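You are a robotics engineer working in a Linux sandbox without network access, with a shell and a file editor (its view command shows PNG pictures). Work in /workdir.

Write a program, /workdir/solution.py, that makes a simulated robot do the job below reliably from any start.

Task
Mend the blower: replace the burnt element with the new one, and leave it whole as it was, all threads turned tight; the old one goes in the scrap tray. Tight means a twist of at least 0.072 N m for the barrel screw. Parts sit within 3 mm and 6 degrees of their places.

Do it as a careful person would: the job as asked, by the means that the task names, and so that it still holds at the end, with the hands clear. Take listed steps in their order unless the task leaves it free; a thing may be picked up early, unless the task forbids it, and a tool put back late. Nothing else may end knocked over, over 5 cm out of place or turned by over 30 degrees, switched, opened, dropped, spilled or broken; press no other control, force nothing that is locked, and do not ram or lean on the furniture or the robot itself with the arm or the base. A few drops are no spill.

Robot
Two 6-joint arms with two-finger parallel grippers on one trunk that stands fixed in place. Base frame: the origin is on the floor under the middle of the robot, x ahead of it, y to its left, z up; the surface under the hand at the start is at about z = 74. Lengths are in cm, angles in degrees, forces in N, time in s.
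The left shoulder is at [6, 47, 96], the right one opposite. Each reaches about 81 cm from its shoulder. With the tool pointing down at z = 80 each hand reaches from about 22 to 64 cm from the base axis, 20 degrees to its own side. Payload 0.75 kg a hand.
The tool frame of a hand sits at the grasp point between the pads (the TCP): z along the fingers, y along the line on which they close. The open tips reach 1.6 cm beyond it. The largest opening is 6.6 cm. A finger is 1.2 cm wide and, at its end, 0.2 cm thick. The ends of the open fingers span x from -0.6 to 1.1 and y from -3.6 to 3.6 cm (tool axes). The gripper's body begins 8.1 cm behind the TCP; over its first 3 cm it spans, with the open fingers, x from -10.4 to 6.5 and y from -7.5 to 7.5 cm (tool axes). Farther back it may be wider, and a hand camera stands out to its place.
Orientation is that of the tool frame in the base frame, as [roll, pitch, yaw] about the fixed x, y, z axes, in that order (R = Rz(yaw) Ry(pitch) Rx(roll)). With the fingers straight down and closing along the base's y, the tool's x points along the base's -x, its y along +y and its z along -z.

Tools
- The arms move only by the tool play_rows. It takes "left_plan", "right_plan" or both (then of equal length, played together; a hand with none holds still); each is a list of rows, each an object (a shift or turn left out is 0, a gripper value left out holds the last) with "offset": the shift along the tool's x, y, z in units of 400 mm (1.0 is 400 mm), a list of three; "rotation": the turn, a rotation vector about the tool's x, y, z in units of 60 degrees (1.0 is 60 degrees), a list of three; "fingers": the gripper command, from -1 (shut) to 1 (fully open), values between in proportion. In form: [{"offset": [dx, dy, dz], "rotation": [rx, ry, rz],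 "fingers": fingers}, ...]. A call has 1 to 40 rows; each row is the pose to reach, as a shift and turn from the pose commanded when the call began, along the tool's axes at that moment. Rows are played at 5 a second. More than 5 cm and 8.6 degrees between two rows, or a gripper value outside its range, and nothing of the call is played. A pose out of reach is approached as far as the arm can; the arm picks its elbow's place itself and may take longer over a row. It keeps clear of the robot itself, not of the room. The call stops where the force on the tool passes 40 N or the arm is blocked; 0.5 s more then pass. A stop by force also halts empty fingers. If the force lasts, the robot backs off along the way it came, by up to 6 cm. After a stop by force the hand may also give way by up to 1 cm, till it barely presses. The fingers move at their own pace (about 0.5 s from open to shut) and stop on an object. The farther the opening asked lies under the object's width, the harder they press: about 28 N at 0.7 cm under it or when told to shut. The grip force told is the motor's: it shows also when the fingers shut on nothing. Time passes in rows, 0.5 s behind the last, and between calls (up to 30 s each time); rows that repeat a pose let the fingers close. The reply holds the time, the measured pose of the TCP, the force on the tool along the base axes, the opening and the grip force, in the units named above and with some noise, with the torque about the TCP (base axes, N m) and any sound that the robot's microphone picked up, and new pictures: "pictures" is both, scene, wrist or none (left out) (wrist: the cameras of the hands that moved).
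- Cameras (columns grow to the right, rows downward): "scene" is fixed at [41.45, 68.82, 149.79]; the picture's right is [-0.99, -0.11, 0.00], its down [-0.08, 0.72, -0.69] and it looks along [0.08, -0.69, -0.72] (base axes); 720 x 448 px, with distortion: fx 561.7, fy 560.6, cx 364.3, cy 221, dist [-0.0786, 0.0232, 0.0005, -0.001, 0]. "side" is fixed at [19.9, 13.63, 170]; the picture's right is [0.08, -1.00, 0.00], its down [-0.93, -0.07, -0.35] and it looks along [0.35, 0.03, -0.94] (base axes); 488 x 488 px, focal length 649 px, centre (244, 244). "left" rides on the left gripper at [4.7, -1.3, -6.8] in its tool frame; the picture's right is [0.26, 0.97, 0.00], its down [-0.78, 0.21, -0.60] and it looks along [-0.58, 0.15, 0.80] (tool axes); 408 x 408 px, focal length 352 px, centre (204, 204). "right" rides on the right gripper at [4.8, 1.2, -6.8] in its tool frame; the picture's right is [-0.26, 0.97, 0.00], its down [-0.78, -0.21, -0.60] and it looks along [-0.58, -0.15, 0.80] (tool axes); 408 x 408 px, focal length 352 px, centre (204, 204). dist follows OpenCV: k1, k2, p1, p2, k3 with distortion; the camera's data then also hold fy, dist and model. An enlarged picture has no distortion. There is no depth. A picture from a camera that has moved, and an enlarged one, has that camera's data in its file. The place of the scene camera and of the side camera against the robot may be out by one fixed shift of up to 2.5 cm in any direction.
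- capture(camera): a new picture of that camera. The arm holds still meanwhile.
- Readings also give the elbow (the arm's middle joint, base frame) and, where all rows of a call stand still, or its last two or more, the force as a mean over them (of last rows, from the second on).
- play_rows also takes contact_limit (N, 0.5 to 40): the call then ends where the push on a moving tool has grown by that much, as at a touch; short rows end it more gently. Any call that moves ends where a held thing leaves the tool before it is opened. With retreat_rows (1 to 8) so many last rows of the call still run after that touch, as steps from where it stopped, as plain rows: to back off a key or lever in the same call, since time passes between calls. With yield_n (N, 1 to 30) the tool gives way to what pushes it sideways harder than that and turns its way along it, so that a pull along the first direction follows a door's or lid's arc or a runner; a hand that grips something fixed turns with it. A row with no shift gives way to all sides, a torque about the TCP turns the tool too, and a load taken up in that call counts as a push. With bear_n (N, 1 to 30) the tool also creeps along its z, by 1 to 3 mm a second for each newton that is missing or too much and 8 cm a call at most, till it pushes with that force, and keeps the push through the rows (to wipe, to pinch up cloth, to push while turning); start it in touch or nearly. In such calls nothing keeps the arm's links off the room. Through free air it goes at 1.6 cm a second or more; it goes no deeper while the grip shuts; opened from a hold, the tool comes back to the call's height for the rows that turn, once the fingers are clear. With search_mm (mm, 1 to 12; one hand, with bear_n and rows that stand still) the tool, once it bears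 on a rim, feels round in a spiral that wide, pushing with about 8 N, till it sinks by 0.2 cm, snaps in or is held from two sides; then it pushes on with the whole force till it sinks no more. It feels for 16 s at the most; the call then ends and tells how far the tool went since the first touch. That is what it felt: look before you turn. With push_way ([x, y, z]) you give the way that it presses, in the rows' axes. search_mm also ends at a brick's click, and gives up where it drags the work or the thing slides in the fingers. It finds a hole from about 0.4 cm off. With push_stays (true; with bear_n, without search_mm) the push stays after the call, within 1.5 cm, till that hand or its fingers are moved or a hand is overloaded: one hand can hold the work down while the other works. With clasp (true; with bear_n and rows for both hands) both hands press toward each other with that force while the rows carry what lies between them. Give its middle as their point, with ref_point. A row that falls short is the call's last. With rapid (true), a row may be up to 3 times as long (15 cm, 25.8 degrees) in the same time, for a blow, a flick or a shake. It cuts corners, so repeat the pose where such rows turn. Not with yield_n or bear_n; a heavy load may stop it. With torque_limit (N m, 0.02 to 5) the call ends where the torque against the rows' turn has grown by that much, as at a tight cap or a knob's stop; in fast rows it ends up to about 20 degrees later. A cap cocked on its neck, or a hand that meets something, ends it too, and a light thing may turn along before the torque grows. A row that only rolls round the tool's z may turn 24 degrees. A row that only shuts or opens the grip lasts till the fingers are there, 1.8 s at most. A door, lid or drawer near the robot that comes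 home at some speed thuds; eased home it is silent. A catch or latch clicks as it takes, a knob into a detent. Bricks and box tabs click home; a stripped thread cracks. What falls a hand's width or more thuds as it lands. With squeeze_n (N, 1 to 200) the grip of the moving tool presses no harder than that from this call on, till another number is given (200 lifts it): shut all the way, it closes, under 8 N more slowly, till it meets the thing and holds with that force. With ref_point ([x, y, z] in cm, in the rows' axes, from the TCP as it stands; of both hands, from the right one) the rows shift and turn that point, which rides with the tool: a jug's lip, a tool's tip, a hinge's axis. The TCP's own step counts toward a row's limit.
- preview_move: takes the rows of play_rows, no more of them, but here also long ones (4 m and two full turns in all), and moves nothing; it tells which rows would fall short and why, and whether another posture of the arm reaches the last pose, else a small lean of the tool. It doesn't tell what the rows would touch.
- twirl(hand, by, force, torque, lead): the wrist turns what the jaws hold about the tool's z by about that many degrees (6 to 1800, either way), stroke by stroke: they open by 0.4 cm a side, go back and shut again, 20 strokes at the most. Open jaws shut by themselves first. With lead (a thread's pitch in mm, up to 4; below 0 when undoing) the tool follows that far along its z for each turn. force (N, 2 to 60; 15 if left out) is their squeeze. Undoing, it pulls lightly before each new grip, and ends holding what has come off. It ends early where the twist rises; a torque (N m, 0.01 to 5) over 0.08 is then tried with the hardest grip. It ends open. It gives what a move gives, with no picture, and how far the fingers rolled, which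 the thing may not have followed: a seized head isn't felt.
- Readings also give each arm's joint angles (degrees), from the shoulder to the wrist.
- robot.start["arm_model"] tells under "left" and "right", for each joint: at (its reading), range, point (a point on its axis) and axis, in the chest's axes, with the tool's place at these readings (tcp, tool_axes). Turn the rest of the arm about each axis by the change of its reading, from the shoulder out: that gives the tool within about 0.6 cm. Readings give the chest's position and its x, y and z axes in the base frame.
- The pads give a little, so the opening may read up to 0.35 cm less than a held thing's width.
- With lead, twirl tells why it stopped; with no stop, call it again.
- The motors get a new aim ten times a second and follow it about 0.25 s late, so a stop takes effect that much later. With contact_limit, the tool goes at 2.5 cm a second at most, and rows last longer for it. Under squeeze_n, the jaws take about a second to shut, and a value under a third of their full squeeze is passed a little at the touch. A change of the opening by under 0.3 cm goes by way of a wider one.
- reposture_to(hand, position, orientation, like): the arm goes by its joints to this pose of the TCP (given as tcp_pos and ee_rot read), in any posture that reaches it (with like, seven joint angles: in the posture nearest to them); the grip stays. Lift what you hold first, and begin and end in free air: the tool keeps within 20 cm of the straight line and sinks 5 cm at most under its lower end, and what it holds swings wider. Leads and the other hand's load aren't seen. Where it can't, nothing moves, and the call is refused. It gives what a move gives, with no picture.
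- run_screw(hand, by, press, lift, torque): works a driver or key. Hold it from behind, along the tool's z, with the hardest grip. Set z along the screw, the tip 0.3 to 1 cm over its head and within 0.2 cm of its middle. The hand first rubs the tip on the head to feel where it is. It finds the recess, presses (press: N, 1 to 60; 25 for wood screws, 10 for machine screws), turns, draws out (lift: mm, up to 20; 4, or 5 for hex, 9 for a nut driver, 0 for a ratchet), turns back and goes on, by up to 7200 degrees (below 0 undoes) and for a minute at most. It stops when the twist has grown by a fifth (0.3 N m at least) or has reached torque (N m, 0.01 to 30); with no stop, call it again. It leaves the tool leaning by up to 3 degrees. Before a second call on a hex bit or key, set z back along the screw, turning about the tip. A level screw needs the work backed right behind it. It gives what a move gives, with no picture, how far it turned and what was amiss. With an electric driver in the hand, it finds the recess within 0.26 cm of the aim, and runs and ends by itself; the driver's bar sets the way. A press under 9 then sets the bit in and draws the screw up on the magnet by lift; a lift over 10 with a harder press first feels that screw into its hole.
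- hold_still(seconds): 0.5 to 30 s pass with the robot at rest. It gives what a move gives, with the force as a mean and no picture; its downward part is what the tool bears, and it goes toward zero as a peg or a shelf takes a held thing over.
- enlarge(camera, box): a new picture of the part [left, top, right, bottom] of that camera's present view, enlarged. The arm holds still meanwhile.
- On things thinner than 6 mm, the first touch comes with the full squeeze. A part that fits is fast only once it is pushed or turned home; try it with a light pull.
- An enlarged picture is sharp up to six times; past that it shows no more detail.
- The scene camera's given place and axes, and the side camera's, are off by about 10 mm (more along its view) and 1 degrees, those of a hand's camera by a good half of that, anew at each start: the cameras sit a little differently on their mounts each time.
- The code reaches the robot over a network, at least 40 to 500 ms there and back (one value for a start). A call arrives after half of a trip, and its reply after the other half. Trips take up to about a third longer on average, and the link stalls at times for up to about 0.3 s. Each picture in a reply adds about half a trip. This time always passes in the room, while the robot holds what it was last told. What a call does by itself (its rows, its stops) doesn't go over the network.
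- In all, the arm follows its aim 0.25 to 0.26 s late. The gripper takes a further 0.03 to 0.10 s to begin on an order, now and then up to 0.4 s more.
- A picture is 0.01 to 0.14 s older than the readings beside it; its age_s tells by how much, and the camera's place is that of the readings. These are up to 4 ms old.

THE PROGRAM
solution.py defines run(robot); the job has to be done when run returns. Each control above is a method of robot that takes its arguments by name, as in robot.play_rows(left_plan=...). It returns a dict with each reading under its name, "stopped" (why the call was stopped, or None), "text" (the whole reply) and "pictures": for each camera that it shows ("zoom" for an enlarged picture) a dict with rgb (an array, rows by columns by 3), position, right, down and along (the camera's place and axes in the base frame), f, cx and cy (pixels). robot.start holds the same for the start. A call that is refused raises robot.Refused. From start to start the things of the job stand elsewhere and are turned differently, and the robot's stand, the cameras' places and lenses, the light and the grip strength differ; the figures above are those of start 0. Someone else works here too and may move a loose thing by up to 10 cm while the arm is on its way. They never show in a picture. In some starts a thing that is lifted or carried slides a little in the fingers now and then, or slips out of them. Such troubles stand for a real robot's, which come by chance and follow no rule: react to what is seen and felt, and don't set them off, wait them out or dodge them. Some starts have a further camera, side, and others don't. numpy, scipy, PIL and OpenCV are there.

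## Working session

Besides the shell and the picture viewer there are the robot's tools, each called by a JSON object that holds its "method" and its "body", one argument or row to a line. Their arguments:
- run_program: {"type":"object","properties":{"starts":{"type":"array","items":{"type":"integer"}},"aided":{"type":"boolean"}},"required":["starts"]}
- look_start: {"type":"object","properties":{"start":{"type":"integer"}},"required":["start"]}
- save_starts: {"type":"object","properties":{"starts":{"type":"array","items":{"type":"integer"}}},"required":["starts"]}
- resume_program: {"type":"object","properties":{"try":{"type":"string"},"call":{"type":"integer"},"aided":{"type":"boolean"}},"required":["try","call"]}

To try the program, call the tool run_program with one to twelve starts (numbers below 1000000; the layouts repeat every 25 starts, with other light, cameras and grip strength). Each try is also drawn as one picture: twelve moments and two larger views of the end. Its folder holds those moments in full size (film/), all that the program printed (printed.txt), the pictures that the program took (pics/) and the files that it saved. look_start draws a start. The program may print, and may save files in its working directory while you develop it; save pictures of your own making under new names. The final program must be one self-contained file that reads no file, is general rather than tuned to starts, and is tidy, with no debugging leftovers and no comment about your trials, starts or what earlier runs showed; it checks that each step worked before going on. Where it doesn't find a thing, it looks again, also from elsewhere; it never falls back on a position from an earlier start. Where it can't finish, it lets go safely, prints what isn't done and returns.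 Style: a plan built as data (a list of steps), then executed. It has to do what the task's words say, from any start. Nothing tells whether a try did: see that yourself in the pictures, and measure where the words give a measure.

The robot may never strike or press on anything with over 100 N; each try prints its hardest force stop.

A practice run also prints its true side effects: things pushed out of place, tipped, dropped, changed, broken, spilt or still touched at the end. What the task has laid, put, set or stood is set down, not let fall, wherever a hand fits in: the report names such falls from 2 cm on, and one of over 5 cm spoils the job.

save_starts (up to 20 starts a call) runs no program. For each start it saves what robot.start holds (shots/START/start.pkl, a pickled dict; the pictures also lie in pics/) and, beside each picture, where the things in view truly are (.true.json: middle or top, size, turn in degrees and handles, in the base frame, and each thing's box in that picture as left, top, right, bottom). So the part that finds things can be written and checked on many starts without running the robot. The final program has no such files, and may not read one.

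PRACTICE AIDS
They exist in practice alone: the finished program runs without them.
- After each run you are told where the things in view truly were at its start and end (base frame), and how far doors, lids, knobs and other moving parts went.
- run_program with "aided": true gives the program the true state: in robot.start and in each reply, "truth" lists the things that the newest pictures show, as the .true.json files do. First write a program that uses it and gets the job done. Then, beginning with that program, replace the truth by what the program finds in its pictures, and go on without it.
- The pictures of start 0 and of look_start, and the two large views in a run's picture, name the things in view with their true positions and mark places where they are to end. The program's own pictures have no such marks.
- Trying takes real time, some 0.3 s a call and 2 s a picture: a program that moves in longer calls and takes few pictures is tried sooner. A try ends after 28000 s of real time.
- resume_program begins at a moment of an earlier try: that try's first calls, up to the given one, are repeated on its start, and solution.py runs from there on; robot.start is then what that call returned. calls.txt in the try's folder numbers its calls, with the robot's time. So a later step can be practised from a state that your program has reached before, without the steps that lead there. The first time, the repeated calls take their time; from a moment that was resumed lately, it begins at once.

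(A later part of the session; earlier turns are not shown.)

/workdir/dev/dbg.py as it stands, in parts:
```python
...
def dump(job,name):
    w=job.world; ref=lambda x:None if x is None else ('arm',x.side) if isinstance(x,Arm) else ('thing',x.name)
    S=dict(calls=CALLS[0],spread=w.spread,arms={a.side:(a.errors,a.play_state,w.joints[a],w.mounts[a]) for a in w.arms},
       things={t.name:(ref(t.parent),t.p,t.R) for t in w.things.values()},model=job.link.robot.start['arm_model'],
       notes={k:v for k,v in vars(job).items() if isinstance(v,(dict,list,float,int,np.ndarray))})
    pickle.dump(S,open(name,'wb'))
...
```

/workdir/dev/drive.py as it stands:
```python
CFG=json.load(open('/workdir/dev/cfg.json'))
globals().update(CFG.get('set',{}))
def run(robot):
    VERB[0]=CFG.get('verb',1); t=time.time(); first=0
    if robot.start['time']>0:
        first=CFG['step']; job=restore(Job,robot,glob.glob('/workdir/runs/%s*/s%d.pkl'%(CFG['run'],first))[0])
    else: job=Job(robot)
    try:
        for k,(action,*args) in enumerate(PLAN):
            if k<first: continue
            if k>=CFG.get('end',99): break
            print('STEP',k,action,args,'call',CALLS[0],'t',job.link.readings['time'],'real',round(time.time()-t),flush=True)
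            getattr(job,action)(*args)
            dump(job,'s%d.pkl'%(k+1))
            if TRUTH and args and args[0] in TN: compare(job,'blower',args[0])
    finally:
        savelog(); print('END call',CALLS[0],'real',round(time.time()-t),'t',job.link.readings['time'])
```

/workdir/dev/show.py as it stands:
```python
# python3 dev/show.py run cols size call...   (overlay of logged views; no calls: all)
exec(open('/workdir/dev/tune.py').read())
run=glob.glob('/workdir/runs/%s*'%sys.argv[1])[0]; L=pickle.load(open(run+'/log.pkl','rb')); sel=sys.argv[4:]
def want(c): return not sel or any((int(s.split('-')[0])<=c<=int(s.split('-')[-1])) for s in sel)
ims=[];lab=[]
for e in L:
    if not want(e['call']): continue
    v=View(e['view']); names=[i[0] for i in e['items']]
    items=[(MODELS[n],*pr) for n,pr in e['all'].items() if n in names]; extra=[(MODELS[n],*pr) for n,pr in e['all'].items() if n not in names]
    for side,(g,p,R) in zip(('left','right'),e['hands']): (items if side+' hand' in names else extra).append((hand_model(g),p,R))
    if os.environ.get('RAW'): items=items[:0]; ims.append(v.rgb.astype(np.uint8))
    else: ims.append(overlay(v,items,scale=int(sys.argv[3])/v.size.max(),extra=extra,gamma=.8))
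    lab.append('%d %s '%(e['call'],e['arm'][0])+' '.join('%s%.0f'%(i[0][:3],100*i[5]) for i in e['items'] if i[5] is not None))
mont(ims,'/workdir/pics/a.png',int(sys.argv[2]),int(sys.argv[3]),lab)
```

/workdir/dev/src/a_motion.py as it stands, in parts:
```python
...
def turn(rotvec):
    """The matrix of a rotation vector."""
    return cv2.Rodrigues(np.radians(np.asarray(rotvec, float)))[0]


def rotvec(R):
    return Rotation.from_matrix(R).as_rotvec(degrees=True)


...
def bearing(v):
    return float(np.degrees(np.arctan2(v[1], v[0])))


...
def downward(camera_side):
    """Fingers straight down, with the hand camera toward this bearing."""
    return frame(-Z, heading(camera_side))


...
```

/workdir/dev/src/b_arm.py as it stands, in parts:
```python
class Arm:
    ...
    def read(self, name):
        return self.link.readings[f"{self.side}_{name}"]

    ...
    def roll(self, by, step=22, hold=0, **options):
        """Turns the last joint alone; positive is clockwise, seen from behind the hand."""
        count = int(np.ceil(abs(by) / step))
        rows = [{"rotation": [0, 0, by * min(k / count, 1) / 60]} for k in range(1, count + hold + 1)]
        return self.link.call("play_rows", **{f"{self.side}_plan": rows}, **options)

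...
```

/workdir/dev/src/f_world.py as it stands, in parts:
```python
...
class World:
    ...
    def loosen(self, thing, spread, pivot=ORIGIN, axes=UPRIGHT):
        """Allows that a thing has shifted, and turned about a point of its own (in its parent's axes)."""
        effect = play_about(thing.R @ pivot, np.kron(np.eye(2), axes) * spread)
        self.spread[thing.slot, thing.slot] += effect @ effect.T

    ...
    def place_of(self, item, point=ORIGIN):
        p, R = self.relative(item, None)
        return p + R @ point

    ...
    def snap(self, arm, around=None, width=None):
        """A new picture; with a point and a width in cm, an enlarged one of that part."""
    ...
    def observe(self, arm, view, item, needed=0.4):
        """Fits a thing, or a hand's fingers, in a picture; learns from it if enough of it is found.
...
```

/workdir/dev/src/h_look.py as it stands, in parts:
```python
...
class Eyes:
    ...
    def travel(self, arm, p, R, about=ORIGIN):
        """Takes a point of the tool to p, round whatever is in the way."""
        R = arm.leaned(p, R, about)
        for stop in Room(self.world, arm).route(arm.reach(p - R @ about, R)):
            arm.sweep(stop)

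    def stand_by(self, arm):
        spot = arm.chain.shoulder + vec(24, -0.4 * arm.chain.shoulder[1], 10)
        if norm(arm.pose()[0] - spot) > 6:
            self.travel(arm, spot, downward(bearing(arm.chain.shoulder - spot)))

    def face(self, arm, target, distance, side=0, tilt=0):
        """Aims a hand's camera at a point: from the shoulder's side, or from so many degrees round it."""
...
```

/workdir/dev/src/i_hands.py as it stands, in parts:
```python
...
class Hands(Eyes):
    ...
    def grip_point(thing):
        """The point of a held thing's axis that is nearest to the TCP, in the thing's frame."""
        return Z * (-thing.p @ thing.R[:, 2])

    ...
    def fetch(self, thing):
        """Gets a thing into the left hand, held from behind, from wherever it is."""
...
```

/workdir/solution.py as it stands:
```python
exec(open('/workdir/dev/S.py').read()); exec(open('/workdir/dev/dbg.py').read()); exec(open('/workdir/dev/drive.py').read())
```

View /workdir/pics/a.png

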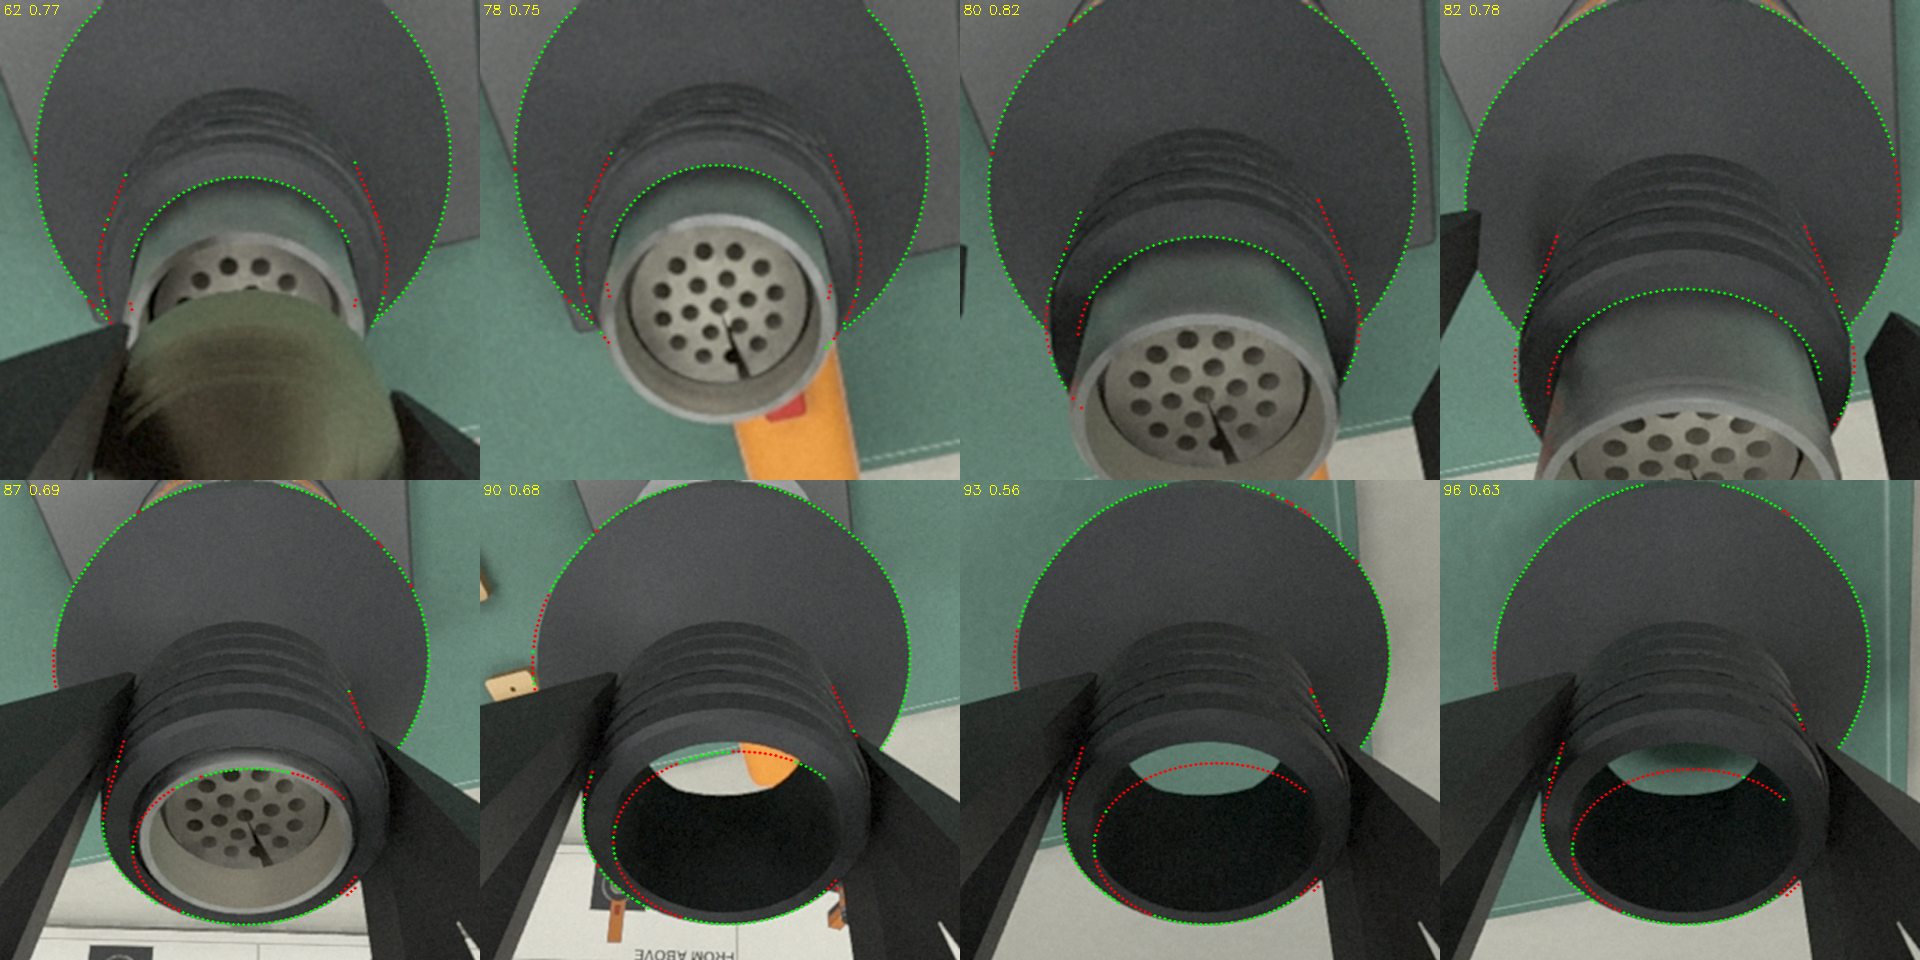

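{"method": "resume_program", "body": {
  "try": "054_start0",
  "call": 102,
  "aided": true
}}

```text
start 0: the program ran to its end; ended at 352 s after 178 calls; force stops 0; side effects: bl driver is still touched; picture: runs/056_start0/film.png
truly, at the start (base frame, cm): steel barrel middle [45.5, 24.0, 88.1], turned -90.0 degrees; heat guard middle [45.5, 24.0, 87.3], turned -90.0 degrees; new element middle [54.9, 2.4, 76.1], turned -71.0 degrees; nozzle middle [45.5, 24.0, 93.5], turned -90.0 degrees; scrap tray top [51.0, -6.0, 75.3], turned -90.0 degrees; cross screwdriver middle [34.0, 0.0, 76.4], turned 90.0 degrees; hand blower middle [49.2, 24.0, 79.8], turned -90.0 degrees; blower kit board middle [44.0, 24.0, 74.9], turned -90.0 degrees; scrap tray middle [51.0, -6.0, 76.3], turned -90.0 degrees
truly, at the end (base frame, cm): ceramic diffuser middle [45.5, 24.0, 90.4], turned -90.0 degrees; steel barrel middle [45.5, 24.0, 88.1], turned -90.0 degrees; new element middle [54.9, 2.4, 76.1], turned -71.0 degrees; barrel screw middle [45.5, 27.1, 84.6], turned -75.0 degrees; barrel screw middle [45.5, 20.9, 84.4], turned -90.0 degrees; scrap tray top [51.0, -6.0, 75.3], turned -90.0 degrees; cross screwdriver middle [45.1, 28.8, 104.6], turned 105.0 degrees; hand blower middle [49.2, 24.0, 79.8], turned -90.0 degrees; blower kit board middle [44.0, 24.0, 74.9], turned -90.0 degrees; scrap tray middle [51.0, -6.0, 76.3], turned -90.0 degrees; blower leaflet middle [80.6, 15.7, 87.3], turned -108.0 degrees
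STEP 3 undo [0] call 102 t 132.7 real 0
   stroke 0 -1 270 [0.5  3.77 0.49] 0.53 [-0.29  0.07 12.96]
   stroke 0 -1 270 [-0.18  3.01  0.59] 0.49 [-0.32  0.11 12.96]
   stroke 0 -1 269 [-0.02  3.03  0.62] 0.59 [-0.16  0.1  12.97]
   stroke 0 -1 270 [0.19 3.15 0.99] 0.62 [-0.02  0.08 12.98]
   stroke 0 -1 270 [-0.49  2.45  0.55] 0.99 [ 0.25  0.07 12.95]
   stroke 0 -1 269 [-0.37  2.12  0.5 ] 0.55 [ 0.41  0.05 12.93]
   stroke 0 -1 270 [-0.43  2.15  0.55] 0.5 [ 0.59  0.08 12.91]
   stroke 0 -1 270 [-0.99  2.1   0.27] 0.55 [ 0.82  0.06 12.88]
   stroke 0 -1 269 [-0.41  1.88  0.58] 0.27 [ 0.88  0.05 12.87]
   stroke 0 -1 269 [-0.47  1.64  0.6 ] 0.58 [ 1.01  0.04 12.85]
   stroke 0 -1 269 [-0.7   1.14  0.59] 0.6 [ 1.21  0.   12.81]
END call 280 real 210 t 351.9
```

```bash
cd /workdir; python3 dev/show.py 056 5 390 150-280; cat dev/cfg.json
```

```text
{"end":4,"verb":1,"run":"054","step":3,"set":{"WELL_SEEN":0.35}}
```

View /workdir/pics/a.png

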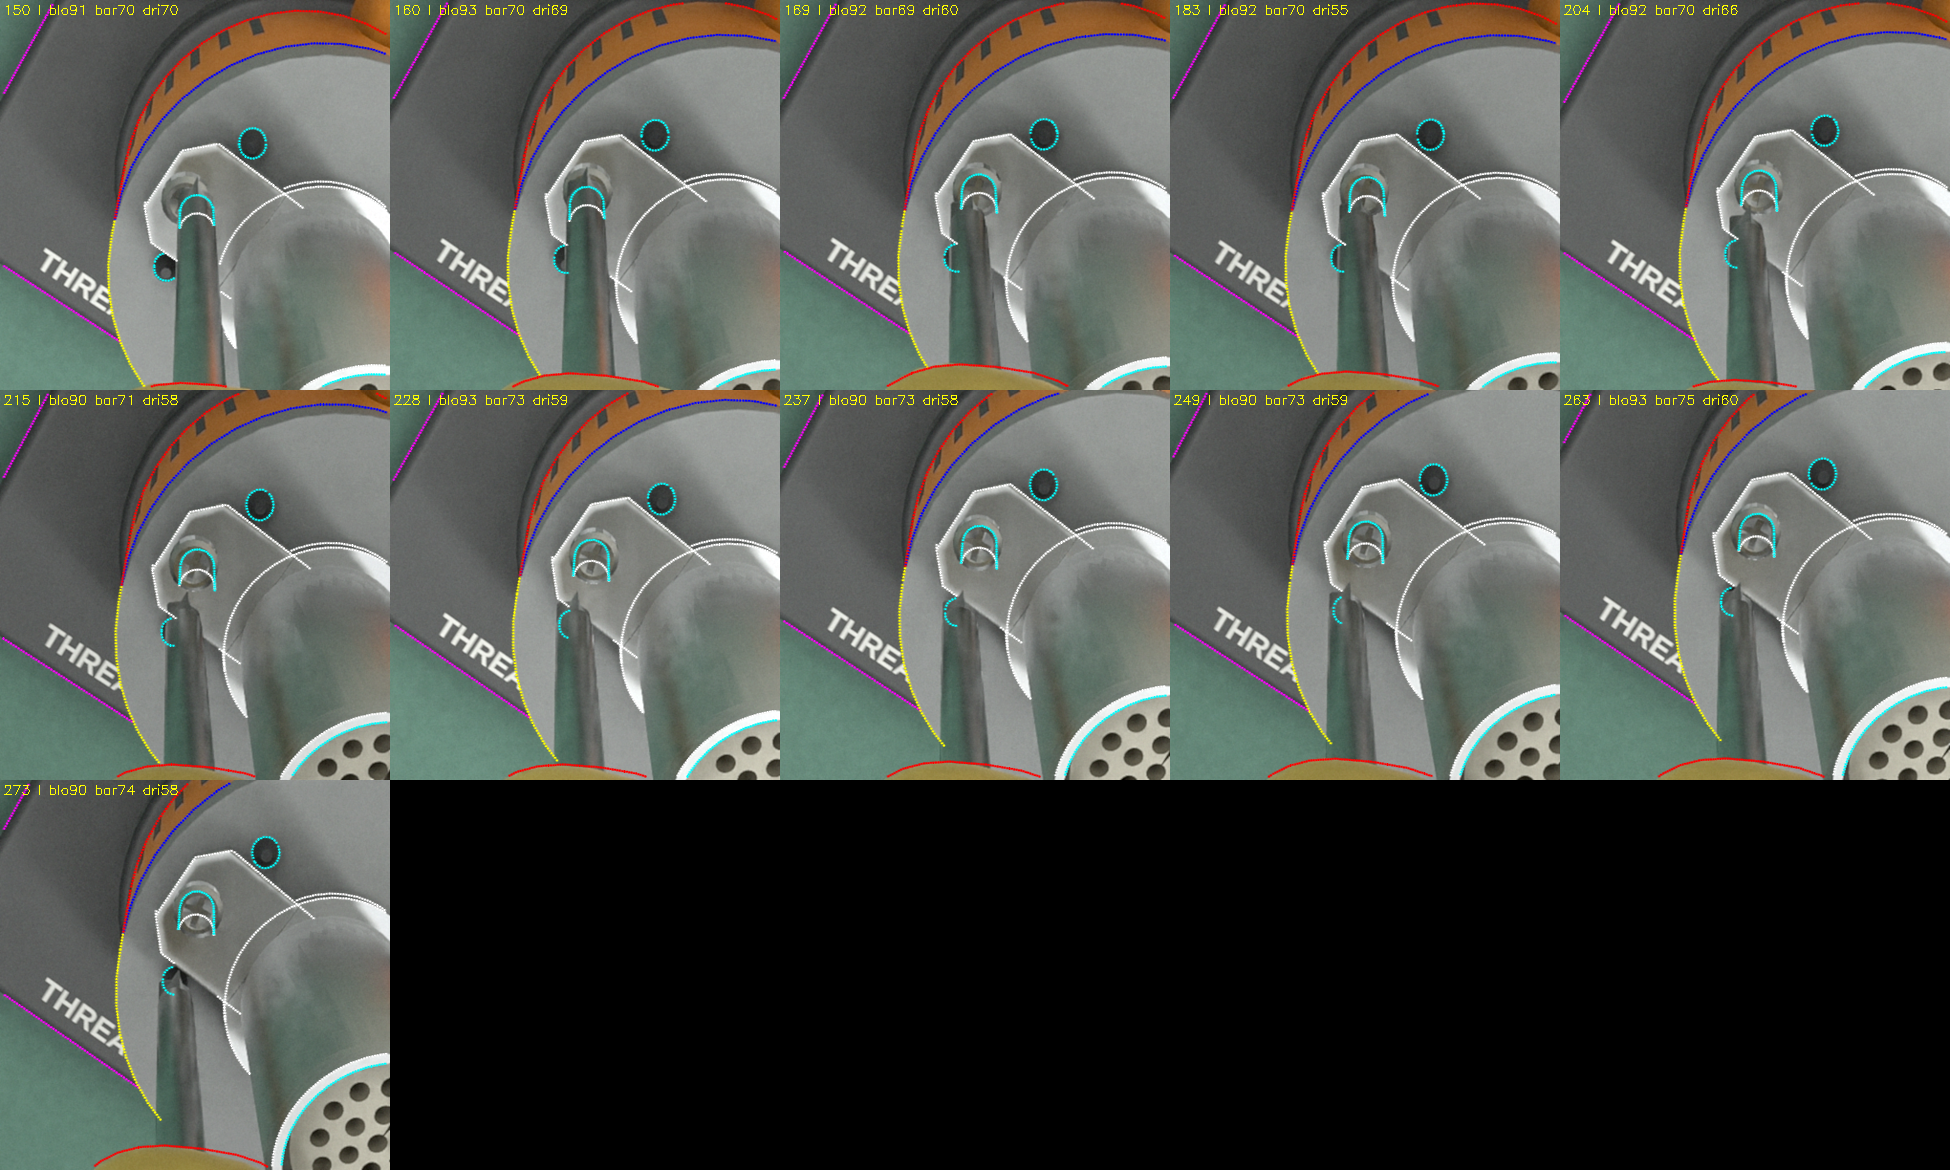

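```bash
cd /workdir; python3 - <<'E'
s=open('dev/drive.py').read()
s=s.replace("    try:\n        for k,","    try:\n        if CFG.get('exp'):\n            exec(open('/workdir/dev/'+CFG['exp']).read(),globals()); return experiment(job)\n        for k,")
s=s.replace("'/workdir/runs/%s*/s%d.pkl'%(CFG['run'],first)","'/workdir/runs/%s*/%s.pkl'%(CFG['run'],CFG.get('state','s%d'%first))")
open('dev/drive.py','w').write(s)
E
cat > dev/exp.py <<'E'
def experiment(job):
    w=job.world; L,R=w.arms; d=w['driver']
    job.fetch(d); dump(job,'held.pkl'); print('held at call',CALLS[0],d.p,rotvec(d.R@turn(X*180)))
    spot=w.place_of(job.board,vec(-10,-13,9))
    job.travel(L,spot,downward(bearing(L.chain.shoulder-spot)),d.p)
    job.face(R,spot+2*Z,17,0,-10)
    w.loosen(d,IN_JAWS,job.grip_point(d))
    for q7 in (-135,-45,45,135,0):
        L.roll(L.q[5]-q7)
        job.see(R,job.board,d); job.see(R,d,around=w.place_of(d,Z*.7),width=4)
        print(q7,d.p,np.sqrt(np.diag(w.spread[d.slot,d.slot])))
    job.stand_by(R)
    for x,y,z in ((-10,-4,12),(-10,8,3),(-21,0,3),(0,3,19)):
        spot=w.place_of(job.board,vec(x,y,z)); job.travel(L,spot,downward(bearing(L.chain.shoulder-spot)),d.p)
        v=w.snap(L,w.place_of(d),3); w.observe(L,v,d,2)
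        v=w.snap(L,w.place_of(d,Z*11),5); w.observe(L,v,d,2)
E
echo '{"exp":"exp.py","verb":1,"run":"054","step":3,"set":{"WELL_SEEN":0.35}}' > dev/cfg.json
```

```text
(no output)
```

{"method": "resume_program", "body": {
  "try": "054_start0",
  "call": 102,
  "aided": true
}}

```text
start 0: the program crashed; ended at 190 s after 38 calls; force stops 0; side effects: bl driver is still touched; picture: runs/057_start0/film.png
truly, at the start (base frame, cm): steel barrel middle [45.5, 24.0, 88.1], turned -90.0 degrees; heat guard middle [45.5, 24.0, 87.3], turned -90.0 degrees; new element middle [54.9, 2.4, 76.1], turned -71.0 degrees; nozzle middle [45.5, 24.0, 93.5], turned -90.0 degrees; scrap tray top [51.0, -6.0, 75.3], turned -90.0 degrees; cross screwdriver middle [34.0, 0.0, 76.4], turned 90.0 degrees; hand blower middle [49.2, 24.0, 79.8], turned -90.0 degrees; blower kit board middle [44.0, 24.0, 74.9], turned -90.0 degrees; scrap tray middle [51.0, -6.0, 76.3], turned -90.0 degrees
truly, at the end (base frame, cm): ceramic diffuser middle [45.4, 24.0, 90.4], turned -90.0 degrees; steel barrel middle [45.4, 24.0, 88.1], turned -90.0 degrees; new element middle [54.9, 2.4, 76.1], turned -71.0 degrees; barrel screw middle [45.5, 27.1, 84.4], turned -90.0 degrees; barrel screw middle [45.4, 20.9, 84.4], turned -90.0 degrees; scrap tray top [51.0, -6.0, 75.3], turned -90.0 degrees; cross screwdriver middle [35.5, 10.5, 94.1], turned -58.0 degrees; hand blower middle [49.2, 24.0, 79.8], turned -90.0 degrees; blower kit board middle [44.0, 24.0, 74.9], turned -90.0 degrees; scrap tray middle [51.0, -6.0, 76.3], turned -90.0 degrees
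held at call 139 [-0.08 -0.05 12.92] [ -0.41  -0.35 173.15]
END call 140 real 78 t 189.7
Traceback (most recent call last):
  File "<string>", line 10, in run
  File "<string>", line 6, in experiment
  File "/workdir/dev/src/h_look.py", line 57, in face
    raise Trouble(f"the {arm.side} camera cannot be aimed at {np.round(target)}")
<run_path>.Trouble: the right camera cannot be aimed at [36. 11. 86.]
```

```bash
cd /workdir; ls; ls dev dev/src; wc -l dev/src/*.py; cat dev/cfg.json; cat solution.py; cat dev/drive.py; cat dev/S.py
```

```text
dev
pics
runs
shots
solution.py
start0
dev:
S.py
__pycache__
cfg.json
dbg.py
drive.py
drv1.pkl
drv2.pkl
drv3.pkl
exp.py
exp_fingers.py
fing.pkl
fit1.py
fric.py
inner0.pkl
inner1.pkl
kin0.py
lib0.py
m1.py
mont.py
outer0.pkl
outer1.pkl
outer2.pkl
play.py
pm.py
q1.py
rect.py
refit.py
sfm.py
show.py
src
t2.py
t_drv.py
t_drv2.py
t_drv3.py
t_el.py
t_find.py
t_fing.py
t_inner.py
t_inner2.py
t_outer.py
t_outer2.py
tune.py

dev/src:
a_motion.py
b_arm.py
c_shapes.py
d_models.py
e_vision.py
f_world.py
g_room.py
h_look.py
i_hands.py
j_job.py
  194 dev/src/a_motion.py
  204 dev/src/b_arm.py
  123 dev/src/c_shapes.py
  111 dev/src/d_models.py
  172 dev/src/e_vision.py
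  222 dev/src/f_world.py
   67 dev/src/g_room.py
  183 dev/src/h_look.py
  297 dev/src/i_hands.py
  206 dev/src/j_job.py
 1779 total
{"exp":"exp.py","verb":1,"run":"054","step":3,"set":{"WELL_SEEN":0.35}}
exec(open('/workdir/dev/S.py').read()); exec(open('/workdir/dev/dbg.py').read()); exec(open('/workdir/dev/drive.py').read())
CFG=json.load(open('/workdir/dev/cfg.json'))
globals().update(CFG.get('set',{}))
def run(robot):
    VERB[0]=CFG.get('verb',1); t=time.time(); first=0
    if robot.start['time']>0:
        first=CFG['step']; job=restore(Job,robot,glob.glob('/workdir/runs/%s*/%s.pkl'%(CFG['run'],CFG.get('state','s%d'%first)))[0])
    else: job=Job(robot)
    try:
        if CFG.get('exp'):
            exec(open('/workdir/dev/'+CFG['exp']).read(),globals()); return experiment(job)
        for k,(action,*args) in enumerate(PLAN):
            if k<first: continue
            if k>=CFG.get('end',99): break
            print('STEP',k,action,args,'call',CALLS[0],'t',job.link.readings['time'],'real',round(time.time()-t),flush=True)
            getattr(job,action)(*args)
            dump(job,'s%d.pkl'%(k+1))
            if TRUTH and args and args[0] in TN: compare(job,'blower',args[0])
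    finally:
        savelog(); print('END call',CALLS[0],'real',round(time.time()-t),'t',job.link.readings['time'])
import glob,pickle,sys,time
for _f in sorted(glob.glob('/workdir/dev/src/[a-y]_*.py')): exec(compile(open(_f).read(),_f,'exec'))
np.set_printoptions(precision=2,suppress=True,linewidth=200)
START=pickle.load(open('/workdir/shots/0/start.pkl','rb'))
def slim(r): return {k:v for k,v in r.items() if k not in('pictures','text')}
def arms(robot):
    if 'arm_model' not in robot.start: robot.start['arm_model']=START['arm_model']
    k=Link(robot); return k,Arm(k,'left'),Arm(k,'right')
def truth(k,name):
    return [t for t in k.readings.get('truth',[]) if name in t['name'] and 'centre' in t]
def brief(k,name): print('     ',[(t['name'][:9],t['centre'],t['yaw'],t['tilt']) for t in truth(k,name)])
def extra(k):
    L=[l for l in k.readings['text'].split('\n') if not l.startswith(('time:','left_','right_','chest','left joints','right joints'))]
    if L: print('   TEXT',L)
def show(A,tag=''):
    print(tag,'t',A.link.readings['time'],A.read('tcp_pos'),A.read('ee_rot'),'F',A.read('wrist_force'),'M',A.read('moment'),'gap',A.gap,A.link.readings['stopped'] or '')
def Rm(e): return Rotation.from_euler('xyz',e,degrees=True).as_matrix()
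def spin(A,tip,ax,ang,P=None,step=8.,dz=0):
    p0,R0=A.pose(); P=p0+R0@tip if P is None else P; a=R0@ax; n=int(max(1,np.ceil(abs(ang)/step))); Q=[]; q=A.q
    for i in range(1,n+1):
        R=turn(a*ang*i/n)@R0; q=A.reach(P+a*dz*i/n-R@tip,R,q); Q.append(q)
    return Q
def cal0(L):
    L.errors[OFFSETS]=[0.3,0.45,-2.2,0,-2.1,0.4]
    G=turn([1.5,1.5,0])@downward(180); tip=vec(0,.05,12.85); S=vec(45.13,27.69,85.3)+[.09,.08,0]
    q=L.chain.solve(S-G@tip,G); p,R=L.pose_at(q); L.errors[18:21]=vec(45.5,27.1,85.2)-p-R@tip
    return L.errors[18:21],R[:,2]
def tr(k,*names):
    out=[]
    for n in names:
        for t in truth(k,n): out.append('%s %s y%s t%s'%(t['name'].split()[-1][:4],t['centre'],t['yaw'],t['tilt']))
    print('    ','; '.join(out),(k.readings['stopped'] or '')[:60],[l for l in k.readings['text'].split('\n') if 'heard' in l] or '')
```

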